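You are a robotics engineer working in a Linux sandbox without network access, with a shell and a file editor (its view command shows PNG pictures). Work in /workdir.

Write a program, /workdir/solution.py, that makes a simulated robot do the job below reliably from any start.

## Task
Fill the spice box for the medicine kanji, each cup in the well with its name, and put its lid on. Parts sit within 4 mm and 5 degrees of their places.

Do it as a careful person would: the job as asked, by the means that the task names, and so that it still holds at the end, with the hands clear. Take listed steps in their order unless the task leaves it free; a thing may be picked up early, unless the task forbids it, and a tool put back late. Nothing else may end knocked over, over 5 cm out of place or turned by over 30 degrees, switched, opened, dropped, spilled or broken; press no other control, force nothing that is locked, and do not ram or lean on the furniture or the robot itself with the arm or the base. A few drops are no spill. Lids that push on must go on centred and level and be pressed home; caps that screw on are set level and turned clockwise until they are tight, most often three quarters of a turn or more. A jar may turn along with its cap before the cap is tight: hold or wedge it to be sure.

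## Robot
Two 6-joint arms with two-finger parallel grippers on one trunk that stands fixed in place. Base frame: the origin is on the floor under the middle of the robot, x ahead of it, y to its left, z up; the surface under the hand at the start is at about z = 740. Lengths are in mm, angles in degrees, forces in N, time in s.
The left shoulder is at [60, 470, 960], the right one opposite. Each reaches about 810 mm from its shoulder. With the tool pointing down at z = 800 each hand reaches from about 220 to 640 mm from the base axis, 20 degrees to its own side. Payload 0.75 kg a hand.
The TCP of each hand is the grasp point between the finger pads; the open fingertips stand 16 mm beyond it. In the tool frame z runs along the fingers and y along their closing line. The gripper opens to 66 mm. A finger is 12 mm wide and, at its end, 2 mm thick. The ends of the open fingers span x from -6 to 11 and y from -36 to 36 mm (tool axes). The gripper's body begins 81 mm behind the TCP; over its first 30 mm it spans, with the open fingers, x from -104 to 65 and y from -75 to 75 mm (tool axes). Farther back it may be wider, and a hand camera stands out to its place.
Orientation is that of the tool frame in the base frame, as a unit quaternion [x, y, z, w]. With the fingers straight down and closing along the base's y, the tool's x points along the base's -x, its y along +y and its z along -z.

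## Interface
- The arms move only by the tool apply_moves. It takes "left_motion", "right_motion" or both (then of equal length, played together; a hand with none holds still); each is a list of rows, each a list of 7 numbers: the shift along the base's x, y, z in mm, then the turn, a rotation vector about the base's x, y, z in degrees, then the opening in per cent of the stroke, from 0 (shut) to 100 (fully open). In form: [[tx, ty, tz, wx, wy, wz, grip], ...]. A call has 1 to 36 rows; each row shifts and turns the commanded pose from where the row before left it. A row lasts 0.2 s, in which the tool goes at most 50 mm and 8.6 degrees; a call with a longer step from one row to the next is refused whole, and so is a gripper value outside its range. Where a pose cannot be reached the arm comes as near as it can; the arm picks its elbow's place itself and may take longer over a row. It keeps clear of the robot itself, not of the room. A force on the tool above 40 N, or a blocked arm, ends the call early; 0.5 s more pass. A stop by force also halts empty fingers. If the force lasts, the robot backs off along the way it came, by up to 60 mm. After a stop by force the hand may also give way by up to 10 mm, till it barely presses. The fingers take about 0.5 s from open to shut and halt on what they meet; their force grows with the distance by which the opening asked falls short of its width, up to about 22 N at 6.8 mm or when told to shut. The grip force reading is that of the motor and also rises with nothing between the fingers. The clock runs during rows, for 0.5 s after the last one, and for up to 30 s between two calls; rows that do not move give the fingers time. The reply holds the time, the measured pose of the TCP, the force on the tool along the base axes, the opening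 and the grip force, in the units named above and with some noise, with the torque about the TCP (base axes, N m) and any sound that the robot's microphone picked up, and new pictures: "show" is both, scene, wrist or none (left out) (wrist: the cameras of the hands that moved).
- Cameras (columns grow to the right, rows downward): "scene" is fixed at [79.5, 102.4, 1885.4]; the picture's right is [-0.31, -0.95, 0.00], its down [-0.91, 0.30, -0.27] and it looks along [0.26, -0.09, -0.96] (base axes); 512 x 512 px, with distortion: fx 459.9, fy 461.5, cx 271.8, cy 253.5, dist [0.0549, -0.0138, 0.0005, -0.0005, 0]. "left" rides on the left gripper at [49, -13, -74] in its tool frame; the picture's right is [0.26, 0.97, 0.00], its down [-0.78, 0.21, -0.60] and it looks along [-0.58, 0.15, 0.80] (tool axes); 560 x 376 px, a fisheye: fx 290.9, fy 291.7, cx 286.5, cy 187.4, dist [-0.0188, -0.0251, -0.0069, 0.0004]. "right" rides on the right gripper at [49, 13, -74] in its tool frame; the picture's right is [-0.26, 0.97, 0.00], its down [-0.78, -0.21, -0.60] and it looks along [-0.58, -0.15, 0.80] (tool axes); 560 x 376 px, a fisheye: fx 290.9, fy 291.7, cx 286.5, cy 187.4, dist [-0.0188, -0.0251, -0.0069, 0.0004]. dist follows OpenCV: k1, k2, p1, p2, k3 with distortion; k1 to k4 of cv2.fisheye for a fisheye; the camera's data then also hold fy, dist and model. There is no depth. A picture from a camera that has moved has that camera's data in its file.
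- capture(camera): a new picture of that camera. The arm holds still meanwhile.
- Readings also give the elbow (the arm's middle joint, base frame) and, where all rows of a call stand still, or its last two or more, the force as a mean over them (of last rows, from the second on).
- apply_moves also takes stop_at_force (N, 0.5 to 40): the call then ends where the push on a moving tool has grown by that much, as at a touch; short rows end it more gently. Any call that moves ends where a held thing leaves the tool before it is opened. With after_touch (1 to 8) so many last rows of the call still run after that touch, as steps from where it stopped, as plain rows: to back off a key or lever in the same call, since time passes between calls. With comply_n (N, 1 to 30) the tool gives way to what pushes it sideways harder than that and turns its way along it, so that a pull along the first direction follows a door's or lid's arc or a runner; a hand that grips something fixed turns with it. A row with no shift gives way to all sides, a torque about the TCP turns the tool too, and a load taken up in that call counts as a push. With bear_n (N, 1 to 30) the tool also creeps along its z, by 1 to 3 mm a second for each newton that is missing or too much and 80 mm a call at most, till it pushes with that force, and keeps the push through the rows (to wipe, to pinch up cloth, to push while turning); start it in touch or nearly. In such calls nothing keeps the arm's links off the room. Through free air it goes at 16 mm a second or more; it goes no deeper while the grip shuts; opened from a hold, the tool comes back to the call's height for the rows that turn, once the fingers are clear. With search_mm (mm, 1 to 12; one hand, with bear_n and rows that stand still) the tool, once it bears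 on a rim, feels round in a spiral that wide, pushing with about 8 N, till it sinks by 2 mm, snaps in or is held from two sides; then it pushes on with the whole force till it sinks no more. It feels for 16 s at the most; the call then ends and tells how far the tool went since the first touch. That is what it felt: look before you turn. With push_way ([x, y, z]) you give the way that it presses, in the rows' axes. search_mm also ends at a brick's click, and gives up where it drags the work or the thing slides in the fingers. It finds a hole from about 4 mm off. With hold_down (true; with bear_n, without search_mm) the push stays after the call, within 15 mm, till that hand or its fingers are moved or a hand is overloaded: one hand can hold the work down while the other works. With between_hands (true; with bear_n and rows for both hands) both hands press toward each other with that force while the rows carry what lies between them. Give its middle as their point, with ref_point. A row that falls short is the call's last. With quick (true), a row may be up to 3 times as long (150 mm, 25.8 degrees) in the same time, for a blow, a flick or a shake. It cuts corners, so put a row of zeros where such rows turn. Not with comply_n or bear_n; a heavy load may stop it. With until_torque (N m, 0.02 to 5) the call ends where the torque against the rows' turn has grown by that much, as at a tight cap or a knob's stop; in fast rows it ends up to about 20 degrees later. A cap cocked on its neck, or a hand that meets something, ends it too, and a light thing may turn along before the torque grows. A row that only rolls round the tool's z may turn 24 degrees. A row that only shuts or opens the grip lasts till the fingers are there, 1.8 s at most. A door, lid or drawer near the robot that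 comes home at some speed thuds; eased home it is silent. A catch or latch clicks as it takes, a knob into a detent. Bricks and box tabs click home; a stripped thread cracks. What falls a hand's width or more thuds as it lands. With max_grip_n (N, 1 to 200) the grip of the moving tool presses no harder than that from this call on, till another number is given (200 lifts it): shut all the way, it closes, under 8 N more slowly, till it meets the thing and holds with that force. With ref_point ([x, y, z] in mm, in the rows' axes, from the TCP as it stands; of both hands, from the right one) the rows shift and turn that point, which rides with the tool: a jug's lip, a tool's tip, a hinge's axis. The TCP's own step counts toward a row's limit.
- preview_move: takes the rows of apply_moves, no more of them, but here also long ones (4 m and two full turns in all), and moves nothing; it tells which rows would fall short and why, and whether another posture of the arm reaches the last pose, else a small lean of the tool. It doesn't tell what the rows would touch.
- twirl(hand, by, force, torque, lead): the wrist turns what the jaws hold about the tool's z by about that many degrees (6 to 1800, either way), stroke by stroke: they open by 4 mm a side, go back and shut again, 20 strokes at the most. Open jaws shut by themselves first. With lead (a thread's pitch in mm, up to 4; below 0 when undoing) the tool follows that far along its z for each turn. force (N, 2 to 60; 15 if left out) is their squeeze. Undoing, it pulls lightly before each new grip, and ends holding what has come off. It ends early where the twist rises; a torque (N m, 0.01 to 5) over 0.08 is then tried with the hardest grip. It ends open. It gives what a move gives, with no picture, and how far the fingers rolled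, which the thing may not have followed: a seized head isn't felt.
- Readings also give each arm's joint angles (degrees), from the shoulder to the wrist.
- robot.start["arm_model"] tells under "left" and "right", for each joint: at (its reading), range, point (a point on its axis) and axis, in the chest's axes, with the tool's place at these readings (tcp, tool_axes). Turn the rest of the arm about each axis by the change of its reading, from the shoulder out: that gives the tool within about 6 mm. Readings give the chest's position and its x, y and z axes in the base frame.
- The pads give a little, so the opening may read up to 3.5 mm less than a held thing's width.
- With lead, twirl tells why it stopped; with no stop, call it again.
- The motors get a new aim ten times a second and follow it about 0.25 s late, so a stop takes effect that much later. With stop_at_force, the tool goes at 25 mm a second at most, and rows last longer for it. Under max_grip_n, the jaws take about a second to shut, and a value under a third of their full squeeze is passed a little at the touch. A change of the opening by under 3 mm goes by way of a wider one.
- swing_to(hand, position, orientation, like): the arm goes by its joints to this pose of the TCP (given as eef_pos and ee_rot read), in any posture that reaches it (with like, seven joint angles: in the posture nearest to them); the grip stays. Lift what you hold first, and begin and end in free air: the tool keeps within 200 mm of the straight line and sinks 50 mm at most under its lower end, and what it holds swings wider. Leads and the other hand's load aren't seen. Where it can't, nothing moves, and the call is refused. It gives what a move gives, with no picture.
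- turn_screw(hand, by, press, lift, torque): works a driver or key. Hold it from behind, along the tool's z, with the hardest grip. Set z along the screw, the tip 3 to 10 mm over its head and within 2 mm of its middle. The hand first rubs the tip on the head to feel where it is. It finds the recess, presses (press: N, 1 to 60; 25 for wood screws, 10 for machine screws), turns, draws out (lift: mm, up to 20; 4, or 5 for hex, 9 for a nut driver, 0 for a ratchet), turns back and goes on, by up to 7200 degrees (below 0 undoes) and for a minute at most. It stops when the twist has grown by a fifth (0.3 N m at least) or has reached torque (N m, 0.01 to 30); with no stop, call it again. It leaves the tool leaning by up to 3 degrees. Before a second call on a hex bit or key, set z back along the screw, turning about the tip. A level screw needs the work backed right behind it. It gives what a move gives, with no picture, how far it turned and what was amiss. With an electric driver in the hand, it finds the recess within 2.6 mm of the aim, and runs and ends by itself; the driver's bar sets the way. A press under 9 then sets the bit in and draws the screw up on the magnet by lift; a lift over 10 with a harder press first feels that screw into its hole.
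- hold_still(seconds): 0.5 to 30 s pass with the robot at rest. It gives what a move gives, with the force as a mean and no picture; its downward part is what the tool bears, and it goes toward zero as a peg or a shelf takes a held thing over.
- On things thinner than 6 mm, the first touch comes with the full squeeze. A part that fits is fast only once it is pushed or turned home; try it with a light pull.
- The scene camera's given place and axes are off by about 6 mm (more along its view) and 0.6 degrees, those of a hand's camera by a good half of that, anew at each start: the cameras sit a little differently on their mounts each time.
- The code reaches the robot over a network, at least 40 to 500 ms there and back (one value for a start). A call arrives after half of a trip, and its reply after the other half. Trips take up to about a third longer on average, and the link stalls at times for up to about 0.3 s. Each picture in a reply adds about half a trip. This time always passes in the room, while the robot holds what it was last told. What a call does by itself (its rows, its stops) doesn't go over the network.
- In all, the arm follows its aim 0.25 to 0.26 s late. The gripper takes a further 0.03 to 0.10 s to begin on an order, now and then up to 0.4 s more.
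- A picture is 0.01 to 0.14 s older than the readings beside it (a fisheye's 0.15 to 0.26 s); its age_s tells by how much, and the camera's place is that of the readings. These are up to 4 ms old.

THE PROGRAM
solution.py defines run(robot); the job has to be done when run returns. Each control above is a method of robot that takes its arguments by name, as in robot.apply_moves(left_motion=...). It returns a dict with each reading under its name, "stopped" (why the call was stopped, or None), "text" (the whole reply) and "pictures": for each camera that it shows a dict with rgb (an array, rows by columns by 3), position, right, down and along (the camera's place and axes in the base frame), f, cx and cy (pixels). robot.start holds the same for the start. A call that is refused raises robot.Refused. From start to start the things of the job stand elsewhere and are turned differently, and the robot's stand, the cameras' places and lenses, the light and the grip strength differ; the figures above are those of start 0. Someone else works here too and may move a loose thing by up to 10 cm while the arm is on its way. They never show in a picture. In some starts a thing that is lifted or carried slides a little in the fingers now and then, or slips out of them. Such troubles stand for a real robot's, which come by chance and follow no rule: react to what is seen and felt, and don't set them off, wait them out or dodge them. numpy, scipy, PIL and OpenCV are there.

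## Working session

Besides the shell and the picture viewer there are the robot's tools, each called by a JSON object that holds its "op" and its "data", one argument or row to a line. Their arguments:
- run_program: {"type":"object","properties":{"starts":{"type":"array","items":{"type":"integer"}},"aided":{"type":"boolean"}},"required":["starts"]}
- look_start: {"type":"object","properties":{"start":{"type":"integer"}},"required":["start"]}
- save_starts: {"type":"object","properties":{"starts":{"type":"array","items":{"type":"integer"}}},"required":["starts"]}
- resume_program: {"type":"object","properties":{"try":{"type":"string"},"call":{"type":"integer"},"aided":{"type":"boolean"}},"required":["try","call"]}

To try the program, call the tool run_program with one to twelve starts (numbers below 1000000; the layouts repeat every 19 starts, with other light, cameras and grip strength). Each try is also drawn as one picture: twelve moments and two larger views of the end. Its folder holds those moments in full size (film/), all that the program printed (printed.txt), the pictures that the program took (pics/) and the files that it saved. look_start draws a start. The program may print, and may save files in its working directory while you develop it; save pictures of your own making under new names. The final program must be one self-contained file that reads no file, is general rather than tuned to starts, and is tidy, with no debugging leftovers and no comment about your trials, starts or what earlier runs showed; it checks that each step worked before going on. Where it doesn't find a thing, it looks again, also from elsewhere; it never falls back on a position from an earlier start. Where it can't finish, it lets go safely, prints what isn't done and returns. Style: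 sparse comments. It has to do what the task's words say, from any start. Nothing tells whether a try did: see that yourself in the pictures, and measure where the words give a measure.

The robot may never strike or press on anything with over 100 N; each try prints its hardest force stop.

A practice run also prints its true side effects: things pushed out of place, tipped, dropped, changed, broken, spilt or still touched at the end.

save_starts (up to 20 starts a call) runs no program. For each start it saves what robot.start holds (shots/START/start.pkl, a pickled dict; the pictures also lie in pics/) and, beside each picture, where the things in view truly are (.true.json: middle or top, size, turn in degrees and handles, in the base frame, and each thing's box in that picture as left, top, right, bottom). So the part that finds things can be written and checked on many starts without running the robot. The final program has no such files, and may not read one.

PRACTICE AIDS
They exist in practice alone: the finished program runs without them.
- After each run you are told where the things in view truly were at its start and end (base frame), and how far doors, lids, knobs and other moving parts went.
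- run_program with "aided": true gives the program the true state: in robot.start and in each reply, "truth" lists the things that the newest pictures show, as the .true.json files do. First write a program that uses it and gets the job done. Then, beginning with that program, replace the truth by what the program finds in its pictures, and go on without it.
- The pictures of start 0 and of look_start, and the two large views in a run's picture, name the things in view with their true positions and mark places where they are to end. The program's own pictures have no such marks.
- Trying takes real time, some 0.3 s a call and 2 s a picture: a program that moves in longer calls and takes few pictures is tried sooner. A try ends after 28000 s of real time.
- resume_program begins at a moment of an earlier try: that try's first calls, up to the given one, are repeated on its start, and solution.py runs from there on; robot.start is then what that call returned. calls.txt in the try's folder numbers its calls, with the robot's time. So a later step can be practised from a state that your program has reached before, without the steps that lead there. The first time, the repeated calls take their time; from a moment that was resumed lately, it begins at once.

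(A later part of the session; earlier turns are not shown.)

```bash
cd /workdir; cat solution.py | sed -n 1,520p
```

```text
"""Fill the spice box: each cup into the well with its name, then the lid."""
from collections import namedtuple
from itertools import product

import cv2
import numpy as np
from scipy import ndimage
from scipy.optimize import least_squares, linear_sum_assignment
from scipy.spatial.transform import Rotation

UP = np.array([0.0, 0.0, 1.0])
TABLE = 740.0

# Shapes in mm. The box's frame lies in the middle of its top face, a cup's in the middle of its mouth.
BOX_TOP, BOX_R, STEP_R, STEP_H = TABLE + 40, 108.0, 99.0, 10.0
WELL_R, WELL_DEPTH, WELL_PITCH, CHAMFER, LABEL_R = 26.1, 27.0, 68.0, 1.5, 23.8
CUP_R, CUP_H, CUP_WALL = 24.4, 46.0, 0.8
CUP_TOP, SEATED = TABLE + CUP_H + 2, CUP_H - WELL_DEPTH
LID_H, GROOVE_R, KNOB, KNOB_AXES = 38.5, 79.2, 60.0 * UP, np.array([14.3, 14.3, 10.3])

# Room to move: over the cups and the box, between the robot's body and the tall things at the back.
CLEAR, LID_CARRY, BODY_FRONT, BACK = TABLE + 126, 54.0, 169.0, 540.0

# The hand, in tool axes. HAND's last column is how much it matters if that point touches something.
OPEN, PINCH_DEPTH = 66.0, 16.0
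PINCH, KNOB_PINCH = np.array([2.5, 0.0, 9.0]), np.array([2.5, 0.0, 2.0])
FINGER = np.array([[-22.0, 5.2, -45], [-2.0, 0.2, 15.5], [7.8, 0.6, 16.6], [16.3, 18.3, -25]])
RAIL = np.array([[x, y, z] for x, z, half in ((-30.0, -55, 72), (30.0, -85, 72), (75.0, -90, 15))
                 for y in (-half, half)])
HAND = np.array([[x, side * y, z, weight] for side in (1, -1) for x, y, z, weight in (
    (-3, 36, 15, 2), (9, 36, 15, 2), (3, 41, 0, 0.3), (-10, 40, -15, 0.2), (16, 51, -25, 0.2), (25, 60, -50, 1),
    (70, 25, -62, 1), *[(x, y, -81, 1) for x in (-104, -60, 0, 65) for y in (20, 65)])], float)

# The leaflet's order: the middle well, then the others clockwise. Each label has a dot of its spice's colour.
ORDER = ["turmeric", "ginger", "cress", "cumin", "cardamom", "fenugreek", "pepper"]
WELLS = np.array([[0.0, 0.0, 0.0]] + [[WELL_PITCH * np.cos(a), -WELL_PITCH * np.sin(a), 0.0]
                                      for a in np.arange(6) * np.pi / 3])
DOT = np.array([-7.4, 4.0, -WELL_DEPTH])
SPICES = {"turmeric": (242, 191, 76), "ginger": (250, 242, 221), "cress": (160, 95, 87), "cumin": (157, 133, 102),
          "cardamom": (150, 180, 118), "fenugreek": (220, 172, 98), "pepper": (76, 73, 77),
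          "chilli": (232, 88, 84), "mustard": (111, 94, 96)}
GRAINS = np.array([0.7, 0.33, 1.09, 1.39, 2.44, 1.52, 2.32, 0.4, 1.56])

Fit = namedtuple("Fit", "pos rot quality cov")
Shot = namedtuple("Shot", "picture joints width")


class Trouble(Exception):
    """A step failed."""


class GiveUp(Exception):
    """The job cannot be finished."""


def attempt(step, *args):
    try:
        step(*args)
    except Trouble as trouble:
        print(trouble)
        return False
    return True


# ---------------------------------------------------------------- geometry

def norm(v):
    return np.linalg.norm(v, axis=-1)


def unit(v):
    return v / (norm(v)[..., None] + 1e-12)


def turn(degrees):
    return Rotation.from_rotvec(degrees, degrees=True).as_matrix()


def turned(rot):
    return Rotation.from_matrix(rot).as_rotvec(degrees=True)


def heading(v):
    return np.degrees(np.arctan2(v[1], v[0]))


def at_height(point, z):
    return np.array([point[0], point[1], z], float)


def level(rot):
    return turn(UP * heading(rot[:, 0]))


def tilt_of(axis):
    return np.degrees(np.arctan2(norm(axis[:2]), axis[2]))


def tipped(tilt, towards):
    return turn(UP * towards) @ turn([0, tilt, 0])


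def axis_rot(axis):
    return tipped(tilt_of(axis), heading(axis))


def hand_rot(yaw, lean):
    """The fingers point down and lean towards yaw; they close along a level line."""
    return turn(UP * yaw) @ turn([0, -lean, 0]) @ np.diag([-1.0, 1.0, -1.0])


def body_gap(pos, rot):
    return pos[0] + (RAIL @ rot[0]).min() - BODY_FRONT


def level_grid(centre, half, step):
    ticks = [np.arange(-size, size + 1e-6, step) for size in np.broadcast_to(half, 2)]
    return centre + np.stack(np.meshgrid(*ticks, [0.0], indexing="ij"), -1)[:, :, 0]


def circle(centre, radius, n=48):
    """Points of a level circle with their tangents, as n rows of six."""
    a = np.arange(n) * 2 * np.pi / n
    out = np.stack([np.cos(a), np.sin(a), 0 * a], 1)
    return np.hstack([centre + radius * out, np.cross(UP, out)])


def segment(a, b, n):
    u = (np.arange(n)[:, None] + 0.5) / n
    return np.hstack([a + u * (b - a), np.tile(unit(b - a), (n, 1))])


def cylinder(top, radius, height, rot=np.eye(3)):
    rings = [circle(-UP * depth, radius, 24)[:, :3] for depth in (0, height / 2, height)]
    return np.vstack(rings) @ rot.T + top


def resting_height(axis):
    """How far a cup's middle lies over its lowest point."""
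    return CUP_R * norm(axis[..., :2]) + CUP_H / 2 * abs(axis[..., 2])


def hand_for(place, rot, held):
    """Where the hand is when the cup that it holds has its foot at place."""
    return place - rot @ (held[0] - held[1] @ UP * CUP_H)


def upright(rot, held):
    """The hand's turn near rot that keeps what it holds level."""
    tilt = np.degrees(np.cross(rot @ held[1] @ UP, UP))
    return turn(tilt) @ rot if norm(tilt) > 2.5 else rot


# ---------------------------------------------------------------- pictures

def sample(image, uv):
    """The image's values at pixel places of any shape."""
    flat = uv.reshape(-1, 2).astype(np.float32)
    rows = np.pad(flat, ((0, -len(flat) % 256), (0, 0))).reshape(-1, 256, 2)
    values = cv2.remap(image, rows, None, cv2.INTER_LINEAR)
    return values.reshape(-1, *image.shape[2:])[:len(flat)].reshape(uv.shape[:-1] + image.shape[2:])


def best_of(fits):
    return max(fits, key=lambda fit: fit.quality)


class View:
    """A picture with its camera, the camera's colour cast, and a mask of the pixels that may be used."""

    def __init__(self, picture, cast=np.ones(3)):
        self.rgb, self.cast = picture["rgb"].astype(np.float32), cast
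        self.pos = np.array(picture["position"], float)
        self.rot = turn(turned(np.array([picture["right"], picture["down"], picture["along"]]).T))
        self.focal = np.array([picture["f"], picture["fy"]])
        self.centre = np.array([picture["cx"], picture["cy"]])
        self.dist = np.array(picture["dist"])
        self.fisheye = picture["model"] == "fisheye"
        root = np.sqrt(self.rgb / 255 + 0.02)
        red, green, blue = root.transpose(2, 0, 1)
        self.tones = cv2.GaussianBlur(np.dstack([root.mean(2), 2.5 * (red - green), 2 * (green - blue)]), (0, 0), 0.7)
        self.free = np.zeros(self.rgb.shape[:2], np.float32)
        self.free[2:-2, 2:-2] = 1
        if self.fisheye:
            rows, cols = np.indices(self.free.shape)
            self.free[np.hypot(cols - self.centre[0], rows - self.centre[1]) > 0.95 * self.focal[0]] = 0

    def project(self, points):
        p, k = (points - self.pos) @ self.rot, self.dist
        if self.fisheye:
            r = norm(p[..., :2]) + 1e-9
            angle = np.minimum(np.arctan2(r, p[..., 2]), 1.35)
            bent = angle * np.polyval([k[3], k[2], k[1], k[0], 1], angle ** 2)
            return p[..., :2] * (bent / r)[..., None] * self.focal + self.centre
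        x, y = np.moveaxis(np.clip(p[..., :2] / np.maximum(p[..., 2:], 1), -1.2, 1.2), -1, 0)
        r2 = x * x + y * y
        gain = np.polyval([k[4], k[1], k[0], 1], r2)
        return np.stack([x * gain + 2 * k[2] * x * y + k[3] * (r2 + 2 * x * x),
                         y * gain + 2 * k[3] * x * y + k[2] * (r2 + 2 * y * y)], -1) * self.focal + self.centre

    def hide(self, points, margin=3):
        hull = cv2.convexHull(np.round(self.project(points)).astype(np.int32))
        cv2.fillConvexPoly(self.free, hull, 0)
        cv2.polylines(self.free, [hull], True, 0, 2 * margin)

    def sees(self, points):
        return sample(self.free, self.project(points)) > 0.99

    def outline(self, points, tangents):
        """Where a contour lies in the picture, and its normals there."""
        uv = self.project(points)
        along = unit(self.project(points + 0.1 * tangents) - uv)
        return uv, np.stack([along[..., 1], -along[..., 0]], -1)

    def edges(self, uv, normals, reach):
        """The best edge within reach along each normal, with a weight."""
        steps = np.arange(-reach - 1, reach + 1.01, 0.5)
        line = uv[:, None] + steps[:, None] * normals[:, None]
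        tones, free = sample(self.tones, line), sample(self.free, line) > 0.99
        slope = norm(tones[:, 2:] - tones[:, :-2]) * (free[:, 2:] & free[:, :-2])
        before, here, after, steps = slope[:, :-2], slope[:, 1:-1], slope[:, 2:], steps[2:-2]
        peak = (here > before) & (here >= after) & (before > 0) & (after > 0)
        merit = peak * np.sqrt(here) * np.exp(-0.8 * (steps / reach) ** 2)
        best = np.arange(len(uv)), merit.argmax(1)
        a, b, c = before[best], here[best], after[best]
        shift = steps[best[1]] + np.clip(0.25 * (a - c) / np.minimum(a - 2 * b + c, -1e-9), -0.5, 0.5)
        return uv + shift[:, None] * normals, peak[best] * np.clip(b / 0.04, 0, 1)

    def fit(self, contour, pos, rot, spread, reaches=(6, 4, 3, 2, 2), least=25):
        """Fit a body's pose to the picture's edges.

        contour(eye) gives its visible edges as seen from eye, in its own frame; spread is how far
        the pose may be off (mm and degrees). The quality is the share of the edges in view that fit.
        """
        prior, total = np.diag(1.0 / np.square(spread)), np.zeros(6)
        for reach in reaches:
            model = contour((self.pos - pos) @ rot)
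            uv, normals = self.outline(model[:, :3] @ rot.T + pos, model[:, 3:] @ rot.T)
            found, weight = self.edges(uv, normals, reach)
            for _ in range(4):
                arms = model[:, :3] @ rot.T
                uv = self.project(arms + pos)
                miss = ((found - uv) * normals).sum(1)
                shift = ((self.project(arms + pos + 0.01 * np.eye(3)[:, None]) - uv) * normals).sum(2).T / 0.01
                jac = np.hstack([shift, np.radians(np.cross(arms, shift))])
                trust = weight / (1 + (miss / max(0.6, reach / 4)) ** 2) * 0.5
                cov = np.linalg.inv(jac.T * trust @ jac + prior)
                step = cov @ (jac.T @ (trust * miss) - prior @ total)
                pos, rot, total = pos + step[:3], turn(step[3:]) @ rot, total + step
        visible = (sample(self.free, uv) > 0.99).sum()
        return Fit(pos, rot, (weight * (abs(miss) < 1.0)).sum() / max(visible, least), cov)

    def rings(self, grid, radius):
        """How well a ring of this radius matches the edges round each cell of a grid."""
        uv, radius = self.project(grid), radius / norm(grid[0, 1] - grid[0, 0])
        tones = cv2.GaussianBlur(sample(self.tones, uv), (0, 0), 0.8)
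        free = cv2.erode(sample(self.free, uv), np.ones((3, 3))) > 0.99
        gx, gy = np.gradient(tones, axis=(0, 1))
        xx, xy, yy = (gx * gx).sum(2), (gx * gy).sum(2), (gy * gy).sum(2)
        gain = free / (xx + yy + 0.015 ** 2)
        ticks = np.arange(-int(radius) - 3, int(radius) + 4)
        x, y = np.meshgrid(ticks, ticks, indexing="ij")
        ring, angle = np.exp(-0.5 * (np.hypot(x, y) - radius) ** 2), 2 * np.arctan2(y, x)
        return sum(cv2.filter2D(part * gain, -1, ring * wave / ring.sum(), borderType=cv2.BORDER_CONSTANT)
                   for part, wave in ((xx - yy, np.cos(angle)), (2 * xy, np.sin(angle))))

    def edge_maps(self):
        """For each of twelve normals, how plainly an edge across it runs near each pixel."""
        gy, gx = np.gradient(self.tones, axis=(0, 1))
        xx, xy, yy = (gx * gx).sum(2), (gx * gy).sum(2), (gy * gy).sum(2)
        strength, maps = (xx + yy) / (xx + yy + 0.015 ** 2) * cv2.erode(self.free, np.ones((3, 3))), []
        for a in np.arange(12) * np.pi / 12:
            share = (xx * np.cos(a) ** 2 + xy * np.sin(2 * a) + yy * np.sin(a) ** 2) / (xx + yy + 1e-9)
            maps.append(cv2.GaussianBlur(cv2.dilate(share ** 6 * strength, np.ones((4, 4))), (0, 0), 1.2))
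        return ((maps - 0.7 * np.mean(maps, 0)) * self.free).astype(np.float32)


def finger_edges(width):
    parts = []
    for side in (1, -1):
        corners = (FINGER + [0, width / 2, 0]) * [1, side, 1]
        parts += [segment(corners[i], corners[i + 1], n) * np.repeat([1, side], 3)
                  for i, n in enumerate((30, 6, 24))]
    return np.vstack(parts)


def finger_hulls(width):
    blade = np.vstack([FINGER[1:3], [[-30, 7.2, -70], [20.4, 27, -45], [20, 5, -45], [0, 32, -70]]])
    root = np.array([[x, y, z] for x, z in ((19, -38), (27, -47), (30, -60), (20, -75), (-15, -70))
                     for y in (5, 29)])
    for side in (1, -1):
        for corners in (blade, root):
            corners = (corners + [0, width / 2, 0]) * [1, side, 1]
            yield np.vstack([corners, ((corners[:, None] + corners) / 2).reshape(-1, 3)])


def rim_edges(eye, n=72):
    """A cup's rim; on the near side its inner edge shows."""
    rim = circle(np.zeros(3), CUP_R, n)
    near = rim[:, :3] @ eye > CUP_R ** 2
    rim[near, :3] *= 1 - CUP_WALL / CUP_R * (eye[2] > 0)
    return rim[near | (eye[2] > 0)]


def wall_edges(eye, radius, top, bottom, n):
    """The two sides and the visible foot of an upright cylinder."""
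    foot = circle(bottom * UP, radius, n)
    parts = [foot[(foot[:, :2] @ eye[:2] > radius ** 2) | (eye[2] < bottom)]]
    if norm(eye[:2]) > 1.2 * radius:
        for way in (1, -1):
            side = turn(UP * (heading(eye) + way * np.degrees(np.arccos(radius / norm(eye[:2])))))[:, 0] * radius
            parts.append(segment(side + (bottom + 2) * UP, side + (top - 2) * UP, 12))
    return np.vstack(parts)


def cup_edges(eye):
    return np.vstack([rim_edges(eye), wall_edges(eye, CUP_R, 0, 0.8 - CUP_H, 72)])


def barrel_edges(eye):
    """The outline of a cup in any pose, about its middle."""
    flip = np.array([1, 1, 1 if eye[2] > 0 else -1] * 2)
    end = circle(CUP_H / 2 * UP, CUP_R, 60)
    if abs(eye[2]) < CUP_H / 2:
        end = end[end[:, :2] @ eye[:2] > CUP_R ** 2]
    return np.vstack([end, wall_edges(eye * flip[:3], CUP_R, CUP_H / 2, -CUP_H / 2, 60)]) * flip


def lid_edges(eye):
    """The lid's frame lies in the middle of its lower rim."""
    sight = (eye - KNOB) / KNOB_AXES
    across = unit(np.cross(sight, [1.0, 0.01, 0]))
    knob = circle(UP / norm(sight), np.sqrt(1 - norm(sight) ** -2), 32).reshape(-1, 3)
    frame = np.array([across, np.cross(unit(sight), across), unit(sight)])
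    knob = (knob @ frame * KNOB_AXES).reshape(-1, 6) + np.r_[KNOB, 0, 0, 0]
    top = circle(LID_H * UP, BOX_R - 1.2, 96)
    return np.vstack([knob, circle((LID_H + 2) * UP, GROOVE_R, 96), top[top[:, :2] @ eye[:2] < BOX_R ** 2],
                      wall_edges(eye, BOX_R, LID_H, 0, 96)])


def box_edges(eye, cups=None):
    """The mouths and labels of the empty wells, and the rims of the cups (well: top) in the others."""
    cups, parts = cups or {}, [np.zeros((0, 6))]
    for well in np.delete(WELLS, list(cups), 0):
        mouth = circle(well - UP * CHAMFER, WELL_R)
        out = unit(mouth[:, :3] - (well - UP * CHAMFER))
        masked = ((eye - mouth[:, :3]) * (out - UP)).sum(1) > 0
        mouth[masked, :3] += CHAMFER * (out[masked] + UP)
        label = circle(well - UP * WELL_DEPTH, LABEL_R, 24)
        crossing = label[:, :3] + (eye - label[:, :3]) * WELL_DEPTH / (eye[2] + WELL_DEPTH)
        parts += [mouth, label[norm(crossing - well) < WELL_R - 3]]
    edges = np.vstack(parts)
    for top in cups.values():
        rays = eye - edges[:, :3]
        for height in (SEATED / 2, SEATED):
            passing = edges[:, :3] + rays * (height - edges[:, 2:3]) / rays[:, 2:]
            clear = norm((passing - top)[:, :2]) > CUP_R + 2
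            edges, rays = edges[clear], rays[clear]
    return np.vstack([edges] + [rim_edges(eye - top, 36) + np.r_[top, 0, 0, 0] for top in cups.values()])


def search_box(view, near, half, yaws=range(0, 60, 3), filled=(), pitches=(0,)):
    """The best match of the seven wells, or of the cups in them, within half of near."""
    step, best = 1.5, (-1.0, None, None)
    for pitch in pitches:
        nod = turn(pitch * unit(np.cross(near - view.pos, UP)))
        grid = (level_grid(at_height(near, BOX_TOP), half + BOX_R, step) - view.pos) @ nod.T + view.pos
        mouths = cv2.dilate(view.rings(grid, WELL_R), np.ones((3, 3)))
        rims = cv2.dilate(view.rings(grid + SEATED * UP, CUP_R), np.ones((3, 3))) if filled else None
        for yaw in yaws:
            cells = WELLS @ turn(UP * yaw).T / step
            score = sum(cv2.warpAffine(rims if i in filled else mouths, np.float32([[1, 0, -col], [0, 1, -row]]),
                                       mouths.shape) for i, (row, col, _) in enumerate(cells)) / len(WELLS)
            cell = np.unravel_index(score.argmax(), score.shape)
            if score[cell] > best[0]:
                best = score[cell], grid[cell], nod @ turn(UP * yaw)
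    return best


def label_pixels(view, pos, rot, centre, radii):
    """What shows of some circles on a well's label."""
    eye, well = (view.pos - pos) @ rot, WELLS[norm(WELLS - centre).argmin()]
    points = np.vstack([circle(centre, radius, 16)[:, :3] for radius in radii])
    crossing = points + (eye - points) * WELL_DEPTH / (eye[2] + WELL_DEPTH)
    points = points @ rot.T + pos
    return sample(view.rgb, view.project(points))[view.sees(points) & (norm(crossing - well) < WELL_R - 2)]


def label_match(view, pos, rot):
    """How well the wells' dots show the spices' colours if the box lies so."""
    match = 0.0
    for well, name in zip(WELLS, ORDER):
        dot, paper = (label_pixels(view, pos, rot, well + DOT, radii) for radii in ((2, 5), (10,)))
        if min(len(dot), len(paper)) > 7:
            seen = np.log((np.median(dot, 0) + 10) / (np.median(paper, 0) + 10))
            wanted = np.log(np.array(SPICES[name]) / 250)
            seen, wanted = seen - 0.7 * seen.mean(), unit(wanted - 0.7 * wanted.mean())
            match += (seen @ wanted - 2 * norm(np.cross(seen, wanted))) / (norm(seen) + 0.1)
    return match


def colour_cast(views):
    """A camera's gains of red, green and blue, from the white labels in its (view, box fit) pairs."""
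    pixels = np.vstack([label_pixels(view, fit.pos, fit.rot, well - WELL_DEPTH * UP, (6, 10, 14, 18))
                        for view, fit in views for well in WELLS])
    pixels = pixels[(pixels.max(1) < 245) & (pixels.min(1) > 60)]
    if len(pixels) < 30:
        raise Trouble("the wells' labels were not made out")
    return np.median(pixels / pixels[:, 1:2], 0)


def search_cup(view, near, half):
    """The best fit of a standing cup within half of near."""
    fits = []
    for rise in (-5, 0, 4):
        grid = level_grid(near + rise * UP, half + CUP_R + 5, 1.0)
        score = view.rings(grid, CUP_R) * (norm((grid - near)[..., :2]) < half)
        for _ in range(2):
            top = grid[np.unravel_index(score.argmax(), score.shape)]
            score[norm(grid - top) < 4] = 0
            fits.append(view.fit(cup_edges, top, np.eye(3), [4, 4, 3, 0.7, 0.7, 0.1], (5, 4, 3, 2, 2), 80))
    whole = best_of(fits)
    rim = view.fit(rim_edges, whole.pos, np.eye(3), [2, 2, 1.5, 0.7, 0.7, 0.1], (3, 2, 2))
    return rim._replace(quality=(rim.quality + whole.quality) / 2)


def search_lid(view, guesses):
    """The best fit of the lid near one of some guesses (place, turn, how far off, how many degrees off)."""
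    peaks = []
    for near, rot, half, slack in guesses:
        plane = level_grid(np.zeros(3), half + BOX_R + 10, 2.0)
        score = sum(view.rings((plane + height * UP) @ rot.T + near, radius)
                    for height, radius in ((LID_H, BOX_R - 1), (LID_H + 2, GROOVE_R), (KNOB[2], KNOB_AXES[0])))
        score = cv2.blur(score, (3, 3)) * (norm(plane) < half)
        for _ in range(3):
            middle = plane[np.unravel_index(score.argmax(), score.shape)]
            peaks.append((score.max(), rot @ middle + near, rot, [6, 6, 3 + slack, slack, slack, 0.1]))
            score[norm(plane - middle) < 10] = 0
    peaks.sort(key=lambda peak: -peak[0])
    return best_of(view.fit(lid_edges, *peak[1:], (10, 8, 6, 4, 3, 2, 2), 150) for peak in peaks[:8])


def colour_costs(view, pixels):
    """How badly a colour fits each spice, at any exposure and with any share of overexposed light as a white veil."""
    gains, veils = (grid.reshape(-1, 1) for grid in np.meshgrid(np.arange(-0.9, 0.7, 0.04), np.arange(0, 0.36, 0.05)))
    light = (np.array(list(SPICES.values())) / 255 * view.cast * np.exp(gains)[..., None]) ** 2.2
    light += (veils * np.clip(light.max(2) - 0.7, 0, 1.5))[..., None]
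    wanted = 255 * np.minimum(light, 1) ** (1 / 2.2)
    red, green, blue = np.moveaxis(np.log(wanted / (np.median(pixels, 0) + 1)), -1, 0)
    misses = ((red - green) / 0.025) ** 2 + ((blue - green) / 0.03) ** 2 + (green / 0.04) ** 2
    return np.minimum((misses + (gains / 0.2) ** 2 + ((veils - 0.15) / 0.1) ** 2).min(0), 40)


def spice_costs(view, top):
    """How badly a cup's colour fits each spice; None where it is hidden."""
    disc = np.vstack([circle(top - 7 * UP, radius, 16)[:, :3] for radius in (3, 6, 9, 12)])
    pixels = sample(view.rgb, view.project(disc))[view.sees(disc)]
    return colour_costs(view, pixels) if len(pixels) >= 30 else None


def close_costs(view, top):
    """How badly the colour and the grain of a cup's filling, seen from near by, fit each spice."""
    patch = level_grid(-8 * UP, 16, 0.5)
    pixels, inside = sample(view.rgb, view.project(patch + top)), norm(patch[..., :2]) < 12
    light = np.log(pixels[..., 2] + 10)
    grain = np.median(abs(cv2.GaussianBlur(light, (0, 0), 1) - cv2.GaussianBlur(light, (0, 0), 4))[inside])
    grain = max(np.log(100 * grain + 0.4), 0.3)
    return colour_costs(view, pixels[inside]) + np.minimum(((grain - GRAINS) / 0.2) ** 2, 30)


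# ---------------------------------------------------------------- arms

class Arm:
    """One arm. Poses are true ones: the readings corrected by what its camera has shown."""

    JOINTS = [0, 1, 3, 4, 5, 6]
    PLAY = np.array([0.2, 0.55, 0.35, 0, 0, 0])
    NOTICE = np.array([0.1, 0.3, 0.5, 0, 0, 0])

    def __init__(self, robot, name):
        self.robot, self.name, self.side = robot, name, 1 if name == "left" else -1
        model, chest = robot.start["arm_model"][name], np.array(robot.start["chest position"])
        self.rest, self.axes = np.array(model["at"])[self.JOINTS], unit(np.array(model["axis"])[self.JOINTS])
        self.pivots = np.array(model["point"])[self.JOINTS] + chest
        self.rest_pos, self.rest_rot = np.array(model["tcp"]) + chest, turn(turned(np.array(model["tool_axes"]).T))
        self.shoulder = self.pivots[1]
        self.span = norm(np.diff(self.pivots[[1, 2, 4]], axis=0)).sum()
        self.wrist = (self.rest_pos - self.pivots[4]) @ self.rest_rot
        self.camera, self.offsets = np.array([49.0, -13.0 * self.side, -74.0]), np.zeros(6)
        self.mount_shift, self.mount_rot, self.cast = np.zeros(3), np.eye(3), np.ones(3)
        self.way, self.grip, self.parked = np.ones(6), 100.0, False
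        self.read(robot.start)
        self.came_from = self.pos

    def forward(self, joints):
        rot, shift, axes, pivots = np.eye(3), np.zeros(3), [], []
        for axis, pivot, joint in zip(self.axes, self.pivots, turn(self.axes * (joints - self.rest)[:, None])):
            axes.append(rot @ axis)
            pivots.append(rot @ pivot + shift)
            rot, shift = rot @ joint, rot @ (pivot - joint @ pivot) + shift
        return rot @ self.rest_pos + shift, rot @ self.rest_rot, np.array(axes), np.array(pivots)

    def inverse(self, pos, rot, joints):
        for _ in range(40):
            here, facing, axes, pivots = self.forward(joints)
            miss = np.r_[pos - here, 3 * turned(rot @ facing.T)]
            if abs(miss).max() < 0.005:
                break
            jac = np.vstack([np.radians(np.cross(axes, here - pivots)).T, 3 * axes.T])
            step = np.linalg.solve(jac.T @ jac + 1e-3 * np.eye(6), jac.T @ miss)
            joints = joints + step / max(1, abs(step).max() / 20)
        return joints

    def spare_reach(self, pos, rot):
        return self.span - norm(pos - rot @ self.wrist - self.shoulder)

    def bearing(self, point):
        return heading(point[:2] - self.shoulder[:2])

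    def swing(self, pos, rot):
```

```bash
cd /workdir; cat solution.py | sed -n 520,1010p
```

```text
    def swing(self, pos, rot):
        """How far the hand is turned from facing away from the shoulder."""
        return (heading(rot[:, 1]) - self.bearing(pos) + 90) % 360 - 180

    def read(self, reply):
        self.reply, self.width = reply, reply[self.name + "_width"]
        rot = Rotation.from_quat(reply[self.name + "_ee_rot"]).as_matrix()
        seed = np.array(reply[self.name + "_joint angles"])[self.JOINTS]
        self.joints = self.inverse(np.array(reply[self.name + "_eef_pos"]), rot, seed)

    @property
    def pos(self):
        return self.forward(self.joints + self.offsets)[0]

    @property
    def rot(self):
        return self.forward(self.joints + self.offsets)[1]

    @property
    def holding(self):
        return self.grip == 0 and self.width > 15

    def drive(self, path, still=1, show="none", **options):
        """Follow joint angles row by row; a joint that turns back is first sent across its friction."""
        last, commands, self.came_from = self.joints, [self.joints + self.way * self.PLAY], self.pos
        for joints in path:
            back = (last - joints) * self.way > self.NOTICE
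            self.way = np.where(back, -self.way, self.way)
            last = np.where((joints - last) * self.way > 0, joints, last)
            commands.append(joints + self.way * self.PLAY)
        poses, rows = [self.forward(command)[:2] for command in commands], []
        for (pos0, rot0), (pos1, rot1) in zip(poses, poses[1:]):
            step = np.r_[pos1 - pos0, turned(rot1 @ rot0.T)]
            n = int(max(norm(step[:3]) / 49, norm(step[3:]) / 8.5)) + 1
            rows += [[*map(float, step / n), self.grip]] * n
        rows += [[0.0] * 6 + [self.grip]] * still
        while rows:
            part, rows = rows[:36], rows[36:]
            options.update({self.name + "_motion": part, "show": "none" if rows else show})
            try:
                self.read(self.robot.apply_moves(**options))
            except self.robot.Refused as refusal:
                raise Trouble(f"a move was refused: {refusal}") from None
            if self.reply["stopped"]:
                raise Trouble(f"the {self.name} arm {self.reply['stopped']}")
            if self.grip == 0 and not self.holding:
                raise Trouble(f"the {self.name} hand is empty")

    def move(self, *poses, step=40.0, **options):
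        """Go in straight lines through poses (place, turn)."""
        here, facing, path = self.pos, self.rot, [self.joints + self.offsets]
        for pos, rot in poses:
            twist = turned(rot @ facing.T)
            n = int(np.ceil(max(norm(pos - here) / step, norm(twist) / 7) - 1e-6))
            for u in np.arange(1, n + 1) / n:
                path.append(self.inverse(here + u * (pos - here), turn(u * twist) @ facing, path[-1]))
            here, facing = pos, rot
        self.drive(np.array(path)[1:] - self.offsets, **options)

    def route(self, pos, rot):
        """Poses that lead to this one over the things on the table, and in front of the tall ones behind."""
        start, end = (at_height(point, max(point[2], CLEAR)) for point in (self.pos, pos))
        ends = [(start, self.rot), (end, rot)]
        between = [(np.r_[BACK, point[1:]], facing) for point, facing in ends
                   if point[0] > BACK and abs(start[1] - end[1]) > 100]
        if abs(self.swing(start, self.rot) - self.swing(end, rot)) > 150:
            halfway = (start + end) / 2
            between = [(np.r_[min(halfway[0], BACK), halfway[1:]], hand_rot(self.bearing(halfway), 5))]
        return [ends[0], *between, ends[1], (pos, rot)]

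    def reaches(self, pos, rot):
        """Whether the elbow and the wrist both stay bent at this pose, with the hand clear of the robot."""
        if self.spare_reach(at_height(pos, CLEAR), rot) < 12 or body_gap(pos, rot) < 0:
            return False
        wrist = pos - rot @ self.wrist - self.shoulder
        upper, lower = norm(np.diff(self.pivots[[1, 2, 4]], axis=0))
        bend = np.arccos(min((wrist @ wrist + lower ** 2 - upper ** 2) / (2 * lower * norm(wrist)), 1))
        forearm = turn(np.degrees(bend) * unit(np.cross(UP, wrist))) @ unit(wrist)
        return np.cross(forearm, rot[:, 2]) @ unit(np.cross(UP, wrist)) > 0.38

    def above(self, goal, rot, height):
        """A point of the slanted line down to goal along which all big joints keep turning one way."""
        out = unit(at_height(goal - self.shoulder, 0))
        slant = out * np.clip(0.02 + self.spare_reach(goal, rot) / 600, 0, 0.3) + 0.15 * self.side * np.cross(UP, out)
        sideways = slant @ rot[:, 1]
        return goal + height * (UP + slant + (np.clip(sideways, -0.14, 0.14) - sideways) * rot[:, 1])

    def hover(self, goal, rot, height):
        """Look from a point of that line, reached from above."""
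        self.move((self.above(goal, rot, height + 20), rot), step=25, still=0)
        return self.look((self.above(goal, rot, height), rot), step=12)

    def come_down(self, goal, rot):
        """Close in on goal step by step. Stops, and returns False, where the hand meets something."""
        for share in (0.5, 0.6, 1.0):
            self.move((self.pos + share * (goal - self.pos), rot), step=12)
            if self.reply[self.name + "_contact_force"][2] > 7:
                return False
        if 3 < norm(goal - self.pos) < 8:
            self.move((goal, rot))
        return True

    def set_grip(self, width, **options):
        self.grip = float(np.clip(100 * width / OPEN, 0, 100))
        self.drive([], still=2, **options)

    def viewpoint(self, target, swing, lean, distance, slant=24):
        """A pose in reach from which the camera has target slant degrees off the fingers' line."""
        sight = distance * turn([0, -slant, 0])[:, 2]
        for lean in np.arange(lean, max(lean, 44) + 1, 2):
            rot = hand_rot(self.bearing(target) + swing, lean)
            pos = target - rot @ (self.camera + sight)
            if self.spare_reach(pos, rot) > 15:
                break
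        return pos, rot

    def swung(self, pose, angle):
        """A pose turned about the arm's first axis."""
        return turn(UP * angle) @ (pose[0] - self.shoulder) + self.shoulder, turn(UP * angle) @ pose[1]

    def shoot(self, *poses, **options):
        self.move(*poses, still=2 if poses else 1, show="wrist", **options)
        return Shot(self.reply["pictures"][self.name], self.joints, self.width)

    def look(self, *poses, **options):
        return self.view(self.shoot(*poses, **options))

    def camera_error(self, joints, offsets, mount_rot):
        """The turn and shift from where the camera is said to be to where it is."""
        pos, rot = self.forward(joints)[:2]
        true_pos, true_rot = self.forward(joints + offsets)[:2]
        change = true_rot @ mount_rot @ rot.T
        return change, true_pos + true_rot @ self.mount_shift - change @ pos

    def view(self, shot):
        view = View(shot.picture, self.cast)
        change, shift = self.camera_error(shot.joints, self.offsets, self.mount_rot)
        view.pos, view.rot = change @ view.pos + shift, change @ view.rot
        pos, rot = self.forward(shot.joints + self.offsets)[:2]
        for hull in finger_hulls(shot.width):
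            view.hide(hull @ rot.T + pos)
        return view

    def find_mount(self, shots):
        """Find how the camera sits from the open fingers, which stay dark in all its pictures."""
        light = np.sort([shot.picture["rgb"].max(2) for shot in shots], 0)[-2:].mean(0)
        view = View(dict(shots[0].picture, rgb=np.dstack([np.clip(light, 60, 170)] * 3)))
        pos, rot = self.forward(shots[0].joints)[:2]
        view.pos, view.rot = (view.pos - pos) @ rot, rot.T @ view.rot
        model, ticks = finger_edges(OPEN), np.arange(-15.0, 16.0)
        normals = view.outline(model[:, :3], model[:, 3:])[1]

        def contrast(points, reach):
            uv = view.project(points)
            inner, outer = (sample(view.tones[..., 0], uv + way * normals).mean(-1) for way in (reach, -reach))
            return abs(inner - outer)

        shifts = np.stack(np.meshgrid(ticks, ticks, ticks), -1).reshape(-1, 3)
        starts = shifts[contrast(model[:, :3] + shifts[:, None], 3.5).argsort()[-12:]]
        fits = [view.fit(lambda eye: model, start, np.eye(3), [4] * 3 + [0.3] * 3) for start in starts]
        fit = max(fits, key=lambda fit: contrast(model[:, :3] @ fit.rot.T + fit.pos, 2))
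        self.mount_shift, self.mount_rot = -fit.pos @ fit.rot, fit.rot.T
        return fit.quality > 0.7

    def sighting(self, shot, fit):
        """A fit of the box as the uncorrected readings place it, with its weights."""
        change, shift = self.camera_error(shot.joints, self.offsets, self.mount_rot)
        cov = fit.cov + np.diag([0.5] * 3 + [0.15] * 3) ** 2
        return shot.joints, (fit.pos - shift) @ change, change.T @ fit.rot, np.linalg.cholesky(np.linalg.inv(cov)).T

    def calibrate(self, sightings):
        """Fit the joints' offsets so that all sightings show one level box; returns its pose and the worst miss."""
        def poses(x):
            for joints, pos, rot, weights in sightings:
                change, shift = self.camera_error(joints, x[:6], self.mount_rot)
                yield change @ pos + shift, change @ rot, weights

        def misses(x):
            rows = []
            for pos, rot, weights in poses(x):
                wells = np.round((heading(rot[:, 0]) - x[8]) / 60)
                twist = turned(rot @ turn(-UP * (x[8] + 60 * wells)))
                rows.append(weights @ np.r_[pos - at_height(x[6:8], BOX_TOP), twist])
            return np.concatenate(rows + [x[:6] / [0.8, 0.8, 0.8, 2, 2, 3]])

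        pos, rot, _ = next(poses(self.offsets))
        fit = least_squares(misses, np.r_[self.offsets, pos[:2], heading(rot[:, 0])], max_nfev=12)
        self.offsets = fit.x[:6]
        return at_height(fit.x[6:8], BOX_TOP), turn(UP * fit.x[8]), abs(fit.fun[:-6]).max()


# ---------------------------------------------------------------- finding things

class Cup:
    """A standing cup, with how badly it fits each spice, and whether it has been seen from near by."""

    def __init__(self, top, costs):
        self.top, self.costs, self.studied = top, costs, False

    def cost(self, name):
        return self.costs[list(SPICES).index(name)]


def name_cups(cups, names):
    """The best match of names to cups. A name that fits none of them is left out."""
    rows, cols = linear_sum_assignment([[cup.cost(name) for cup in cups] + [24.0] * len(names) for name in names])
    return {names[row]: cups[col] for row, col in zip(rows, cols) if col < len(cups)}


def spot_cups(views, box):
    """Whatever looks like a cup standing beside the box in several views."""
    grid = level_grid(np.array([450.0, 130.0, CUP_TOP]), (280, 560), 1.5)
    maps, weights = [], []
    for view in views:
        seen = cv2.blur(view.sees(grid).astype(np.float32), (35, 35))
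        maps.append(view.rings(grid, CUP_R))
        weights.append((seen > 0.7) * seen * ((view.pos[2] - CUP_TOP) / norm(grid - view.pos)) ** 3)
    score = sum(cv2.dilate(rings, np.ones((7, 7))) * weight for rings, weight in zip(maps, weights))
    score = cv2.blur(score / (sum(weights) + 0.03), (5, 5))
    score *= (norm(grid - at_height(box, CUP_TOP)) > BOX_R + 15) & (grid[..., 0] < 695)
    cups = []
    while score.max() > 0.42 and len(cups) < 16:
        row, col = np.unravel_index(score.argmax(), score.shape)
        patch, seen = np.s_[max(row - 5, 0):row + 6, max(col - 5, 0):col + 6], []
        for view, rings, weight in zip(views, maps, weights):
            top = grid[patch].reshape(-1, 3)[rings[patch].argmax()]
            trust, costs = weight[row, col] * max(rings[patch].max(), 0) ** 2, spice_costs(view, top)
            if trust > 0 and costs is not None:
                seen.append((top, costs, trust))
        if seen:
            tops, costs, trusts = zip(*seen)
            doubt = 50 * max(0.65 - score[row, col], 0)
            cups.append(Cup(np.average(tops, 0, trusts), np.average(costs, 0, trusts) + doubt))
        score[norm(grid - grid[row, col]) < 1.7 * CUP_R] = 0
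    return cups


def flat_places(views, cups):
    """A grid of places on the table or the tray, and how much bare room a cup would have round it at each."""
    grid = level_grid(np.array([400.0, 0.0, TABLE + 2]), 240, 3.0)
    wood, tray = np.zeros((2, *grid.shape[:2]))
    for view in views:
        free = view.free.copy()
        for top in cups:
            view.hide(cylinder(top, CUP_R + 4, CUP_H))
        colours = np.minimum(sample(view.rgb, view.project(grid)) / view.cast, 255 / view.cast.max())
        red, green, blue = np.moveaxis(colours, -1, 0)
        seen, view.free = view.sees(grid), free
        wood += seen & (red > 1.15 * green) & (green > 1.15 * blue) & (red > 90)
        tray += seen & (red < 1.15 * green) & (red < 1.35 * blue) & (green > 130)
    wood, tray = (wood > 0) & (wood >= tray / 2), tray > 2 * wood
    for top in cups:
        under = norm(grid - at_height(top, grid[0, 0, 2])) < CUP_R + 14
        around = ndimage.binary_dilation(under, iterations=3) & ~under
        (tray if tray[around].sum() > wood[around].sum() else wood)[under] = True
    rooms = [3.0 * ndimage.distance_transform_edt(ndimage.binary_closing(kind, iterations=2)) for kind in (wood, tray)]
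    grid[..., 2] = np.where(rooms[1] > rooms[0], TABLE + 4, TABLE)
    return grid.reshape(-1, 3), np.maximum(rooms[0], rooms[1] - 8).ravel() - CUP_R


def guess_strays(views, site, floor):
    """The best guesses (middle, axis) for a cup in any pose near site, with its lowest point at floor."""
    axes = np.array([tipped(tilt, way)[:, 2] for tilt, ways, step in (
        (0, 1, 1), (20, 360, 60), (42, 360, 30), (66, 360, 20), (90, 180, 15)) for way in range(0, ways, step)])
    ring, end = circle(np.zeros(3), CUP_R, 20), np.r_[CUP_H / 2 * UP, 0, 0, 0]
    sides = [segment(point - end[:3], point + end[:3], 6) for point in ring[[5, 15], :3]]
    model = np.vstack([ring + end, ring[ring[:, 0] > 1] - end] + sides)
    lifts, guesses = (resting_height(axes) - 27)[:, None] * UP, []
    for middle in level_grid(at_height(site, floor + 27), 78, 39).reshape(-1, 3):
        grid, total, weight = level_grid(middle, 21, 3).reshape(-1, 3), 0.0, 0.5
        for view, maps in views:
            facing = axes * np.where(axes @ (view.pos - middle) > 0, 1, -1)[:, None]
            side = unit(np.cross(facing, view.pos - middle))
            frames = np.stack([np.cross(side, facing), side, facing], 1)
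            uv, normals = view.outline(model[:, :3] @ frames + middle + lifts[:, None], model[:, 3:] @ frames)
            bins = np.round(np.arctan2(normals[..., 1], normals[..., 0]) * 12 / np.pi).astype(int) % 12
            stride = [1, view.free.shape[1]]
            pixels = (np.round(view.project(grid)).astype(int) @ stride)[:, None, None] \
                + np.round(uv - view.project(middle)).astype(int) @ stride
            seen = view.free.take(pixels[:, ::4, ::2], mode="clip").mean((1, 2)) * view.sees(grid)
            total = total + maps.take(pixels + bins * view.free.size, mode="clip").mean(2) * (seen > 0.5)[:, None]
            weight = weight + (seen * (seen > 0.5))[:, None]
        cell, k = np.unravel_index((total / weight).argmax(), total.shape)
        guesses.append(((total / weight).max(), grid[cell] + lifts[k], axes[k]))
    return [guess[1:] for guess in sorted(guesses, key=lambda guess: -guess[0])[:5]]


def lettering(view, middle, rot):
    """Summed grain and count of samples at the foot, the waist and the top of a cup's wall."""
    heights = np.arange(-20, 20.1, 0.5)
    wall = (circle(np.zeros(3), CUP_R, 120)[:, None, :3] + heights[:, None] * UP) @ rot.T + middle
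    out = circle(np.zeros(3), 1, 120)[:, None, :3] @ rot.T
    seen = (view.sees(wall) & ((unit(view.pos - wall) * out).sum(2) > 0.45))[:, 2:-2]
    light = np.log(sample(view.rgb, view.project(wall)).mean(2) + 10)
    grain, heights = abs(light[:, 4:] - 2 * light[:, 2:-2] + light[:, :-4]) * seen, heights[2:-2]
    bands = heights < -7, abs(heights) < 4, heights > 7
    return np.array([(grain[:, band].sum(), seen[:, band].sum()) for band in bands])


def fit_stray(view, middle, axis, box, spread=(2, 2, 1.5, 2, 2, 2), reaches=(5, 3, 2, 2)):
    rot = axis_rot(axis)

    def contour(eye):
        edges = barrel_edges(eye)
        points = edges[:, :3] @ rot.T + middle
        sunk = (points[:, 2] < BOX_TOP - 2) & (norm((points - box)[:, :2]) < STEP_R)
        return edges if sunk.sum() > len(edges) - 20 else edges[~sunk]

    return view.fit(contour, middle, rot, spread, reaches, 90)


def could_lie(middle, axis, box, box_rot):
    """Whether a cup in this pose keeps out of the box's wood, and has something under it."""
    core = (cylinder(middle + 17 * axis, CUP_R - 6, 34, axis_rot(axis)) - box) @ box_rot
    hollow = (norm((core[:, None] - WELLS)[..., :2]).min(1) < WELL_R) & (core[:, 2] > -WELL_DEPTH)
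    inside = (norm(core[:, :2]) < STEP_R + 3) & (core[:, 2] < 0) & ~hollow
    afloat = middle[2] - resting_height(axis) > TABLE + 16 and norm((middle - box)[:2]) > BOX_R + 20 and axis[2] < 0.98
    return not inside.any() and not afloat


def find_stray(views, site, box, box_rot):
    """The best fit of a cup in any pose near site. Its labels, next to the mouth, tell which way up it is."""
    mapped, best = [(view, view.edge_maps()) for view in views], (0.0, site, UP)
    for floor in TABLE + np.array([2, 14, 27, 40, 49, 59]):
        for middle, axis in guess_strays(mapped, site, floor):
            for options in (((4, 4, 3, 6, 6, 6), (7, 5, 4, 3)), ()):
                fits = [fit_stray(view, middle, axis, box, *options) for view in views]
                qualities = np.array([fit.quality for fit in fits])
                middle = np.average([fit.pos for fit in fits], 0, qualities ** 2 + 1e-6)
                axis = unit(np.average([fit.rot[:, 2] for fit in fits], 0, qualities ** 2 + 1e-6))
            grain, count = sum(lettering(view, middle, axis_rot(axis)) for view in views).T
            foot, waist, top = grain / (count + 200)
            labelled = np.clip((abs(top - foot) - waist) / 0.04, 0, 1)
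            merit = 0.5 * qualities.mean() + 0.5 * np.sort(qualities)[-2] + 0.25 * labelled
            merit -= 0.3 * (not could_lie(middle, axis, box, box_rot))
            if merit > best[0]:
                best = merit, middle, axis if top > foot or axis[2] > 0.8 else -axis
    return best


# ---------------------------------------------------------------- the job

class Job:
    def __init__(self, robot):
        self.left, self.right = self.arms = Arm(robot, "left"), Arm(robot, "right")
        # Till the box has been seen, this is only where to look first.
        self.box, self.box_rot = np.array([420.0, -80.0, BOX_TOP]), np.eye(3)
        self.box_seen, self.table_views, self.flat, self.front = False, [], None, 0.0
        self.cups, self.filled = {}, {}
        self.lid_home, self.covered = None, False
        self.active, self.put_back = self.right, None
        self.lost_at, self.empty_places, self.vain_searches = self.box, [], 0

    def use(self, arm):
        """Get the other arm out of this one's way."""
        for other in self.arms:
            if other is not arm and not other.parked:
                self.active = other
                other.move(*other.route(np.array([320.0, 380.0 * other.side, 980.0]), hand_rot(-20 * other.side, 0)))
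                other.parked = True
        if arm:
            arm.parked, self.active = False, arm

    def persist(self, step, done, tries, failure):
        """Repeat a step, clearing up after each mishap, till it is done."""
        for _ in range(tries):
            if not attempt(step):
                self.recover()
            if done():
                return
        raise GiveUp(failure)

    def recover(self):
        """Put back what the hand still holds, open it and lift it clear."""
        arm = self.active
        if self.put_back:
            # A fall is noticed late: it lies some way back.
            way = arm.came_from - arm.pos
            self.lost_at = arm.pos + unit(way) * min(norm(way), 140)
        for _ in range(2):
            if arm.holding and self.put_back:
                attempt(self.put_back)
        self.put_back = None
        attempt(arm.set_grip, OPEN)
        attempt(arm.move, (at_height(arm.pos, max(arm.pos[2], CLEAR)), arm.rot))

    # The box, and the arms' calibration on it

    def well(self, index):
        return self.box + self.box_rot @ WELLS[index]

    def glimpse_box(self, arm):
        """Where the box roughly is, and the picture of it. A faint match is looked at from elsewhere."""
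        best, aim, picture = 0.28, self.box, None
        for swing in (0, 0, -22, 22):
            shot = arm.shoot(*arm.route(*arm.swung(arm.viewpoint(aim, 0, -5, 320), swing)))
            score, pos, _ = search_box(arm.view(shot), self.box, 200, pitches=(-4, -2, 0, 2, 4))
            if score > best:
                best, aim, picture = score, at_height(pos, BOX_TOP), shot
            if best > 0.45:
                break
        if not picture:
            raise Trouble("the box was not found")
        return aim, picture

    def study_box(self, arm):
        """Calibrate an arm on several pictures of the box. Returns the box's pose and the pictures."""
        self.use(arm)
        arm.offsets = np.zeros(6)
        near, first = self.glimpse_box(arm)
        middle, shots, sightings = arm.viewpoint(near, 0, 5, 270, 17), [first], []
        for pose in (arm.swung(middle, 12), arm.viewpoint(near, 30, 5, 230), arm.viewpoint(near, 0, 25, 210),
                     arm.viewpoint(near, -30, 10, 230), arm.swung(middle, -12)):
            shots.append(arm.shoot(*arm.route(*pose)))
        if not arm.find_mount(shots):
            raise Trouble(f"the {arm.name} fingers were not made out")
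        for shot in shots:
            view = arm.view(shot)
            _, pos, rot = search_box(view, near, 30, pitches=(0,) if sightings else (-4, -2, 0, 2, 4))
            fit = view.fit(box_edges, pos, rot, [15] * 3 + [6] * 3, (10, 8, 6, 4, 3, 2, 2), 100)
            if fit.quality > 0.6:
                sightings.append(arm.sighting(shot, fit))
                near, facing, worst = arm.calibrate(sightings)
        if len(sightings) < 5 or worst > 5:
            raise Trouble(f"the {arm.name} camera's pictures of the box do not agree")
        return near, facing, shots

    def set_up(self):
        """Calibrate both arms, bring them into one frame, and read which well is which."""
        self.box, rot, right_shots = self.study_box(self.right)
        seen, _, left_shots = self.study_box(self.left)
        sweeps = np.radians([np.cross(UP, self.box - self.right.shoulder), -np.cross(UP, seen - self.left.shoulder)])
        angles = np.linalg.solve(sweeps[:, :2].T, (seen - self.box)[:2])
        if norm(angles) > 4:
            self.use(self.right)
            if norm(self.glimpse_box(self.right)[0] - self.box) > 15:
                raise Trouble("the box was moved meanwhile")
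        for arm, angle in zip((self.right, self.left), angles):
            arm.offsets[0] += angle * arm.axes[0, 2]
        self.box, rot = self.right.swung((self.box, rot), angles[0])
        matches = np.zeros(6)
        for arm, shots in ((self.right, right_shots), (self.left, left_shots)):
            fits = [(view, view.fit(box_edges, self.box, rot, [5] * 3 + [2] * 3, least=100))
                    for view in map(arm.view, shots)]
            fits = [(view, fit) for view, fit in fits if fit.quality > 0.6]
            if not fits:
                raise Trouble("the box was moved meanwhile")
            arm.cast = colour_cast(fits)
            for view, fit in fits:
                matches += [label_match(view, fit.pos, fit.rot @ turn(UP * 60 * k)) for k in range(6)]
        self.table_views = [self.right.view(shot) for shot in right_shots]
        if np.diff(np.sort(matches))[-1] < 5:
            raise Trouble("the wells' labels were not made out")
        self.box_rot, self.box_seen = rot @ turn(UP * 60 * matches.argmax()), True

    def track_box(self, view, half=0):
        """Correct the box's pose; where it is not as expected, search within half of there."""
        def fit_from(pos, rot, spread):
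            return view.fit(lambda eye: box_edges(eye, self.filled), pos, rot, spread, (10, 7, 5, 3, 2, 2), 60)

        fit = fit_from(at_height(self.box, BOX_TOP), level(self.box_rot), [3, 3, 2.5, 0.5, 0.5, 0.7])
        if half and fit.quality < 0.6:
            yaws = heading(self.box_rot[:, 0]) + np.arange(-27, 28, 3)
            other = fit_from(*search_box(view, self.box, half, yaws, self.filled)[1:], [5, 5, 3, 0.5, 0.5, 3])
            fit = other if other.quality > fit.quality + 0.05 else fit
        self.box_seen = fit.quality > 0.5
        if self.box_seen:
            self.box, self.box_rot = fit.pos, fit.rot
        return self.box_seen

    def find_box(self):
        arm = self.right
        self.use(arm)
        for swing, distance in ((0, 230), (0, 320), (-20, 320), (20, 320)):
            view = arm.look(*arm.route(*arm.swung(arm.viewpoint(self.box, 0, 5, distance), swing)))
            if self.track_box(view, distance / 2):
                return
        raise Trouble("the box was not found")

    # Finding the cups

    def names_left(self):
        return [name for name in SPICES if name not in ORDER[:len(self.filled)]]

    def rename(self, cups):
        self.cups = name_cups(cups, self.names_left())

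    def tops(self, but=None):
        return [cup.top for cup in self.cups.values() if cup is not but]

    def overlook(self, arm):
```

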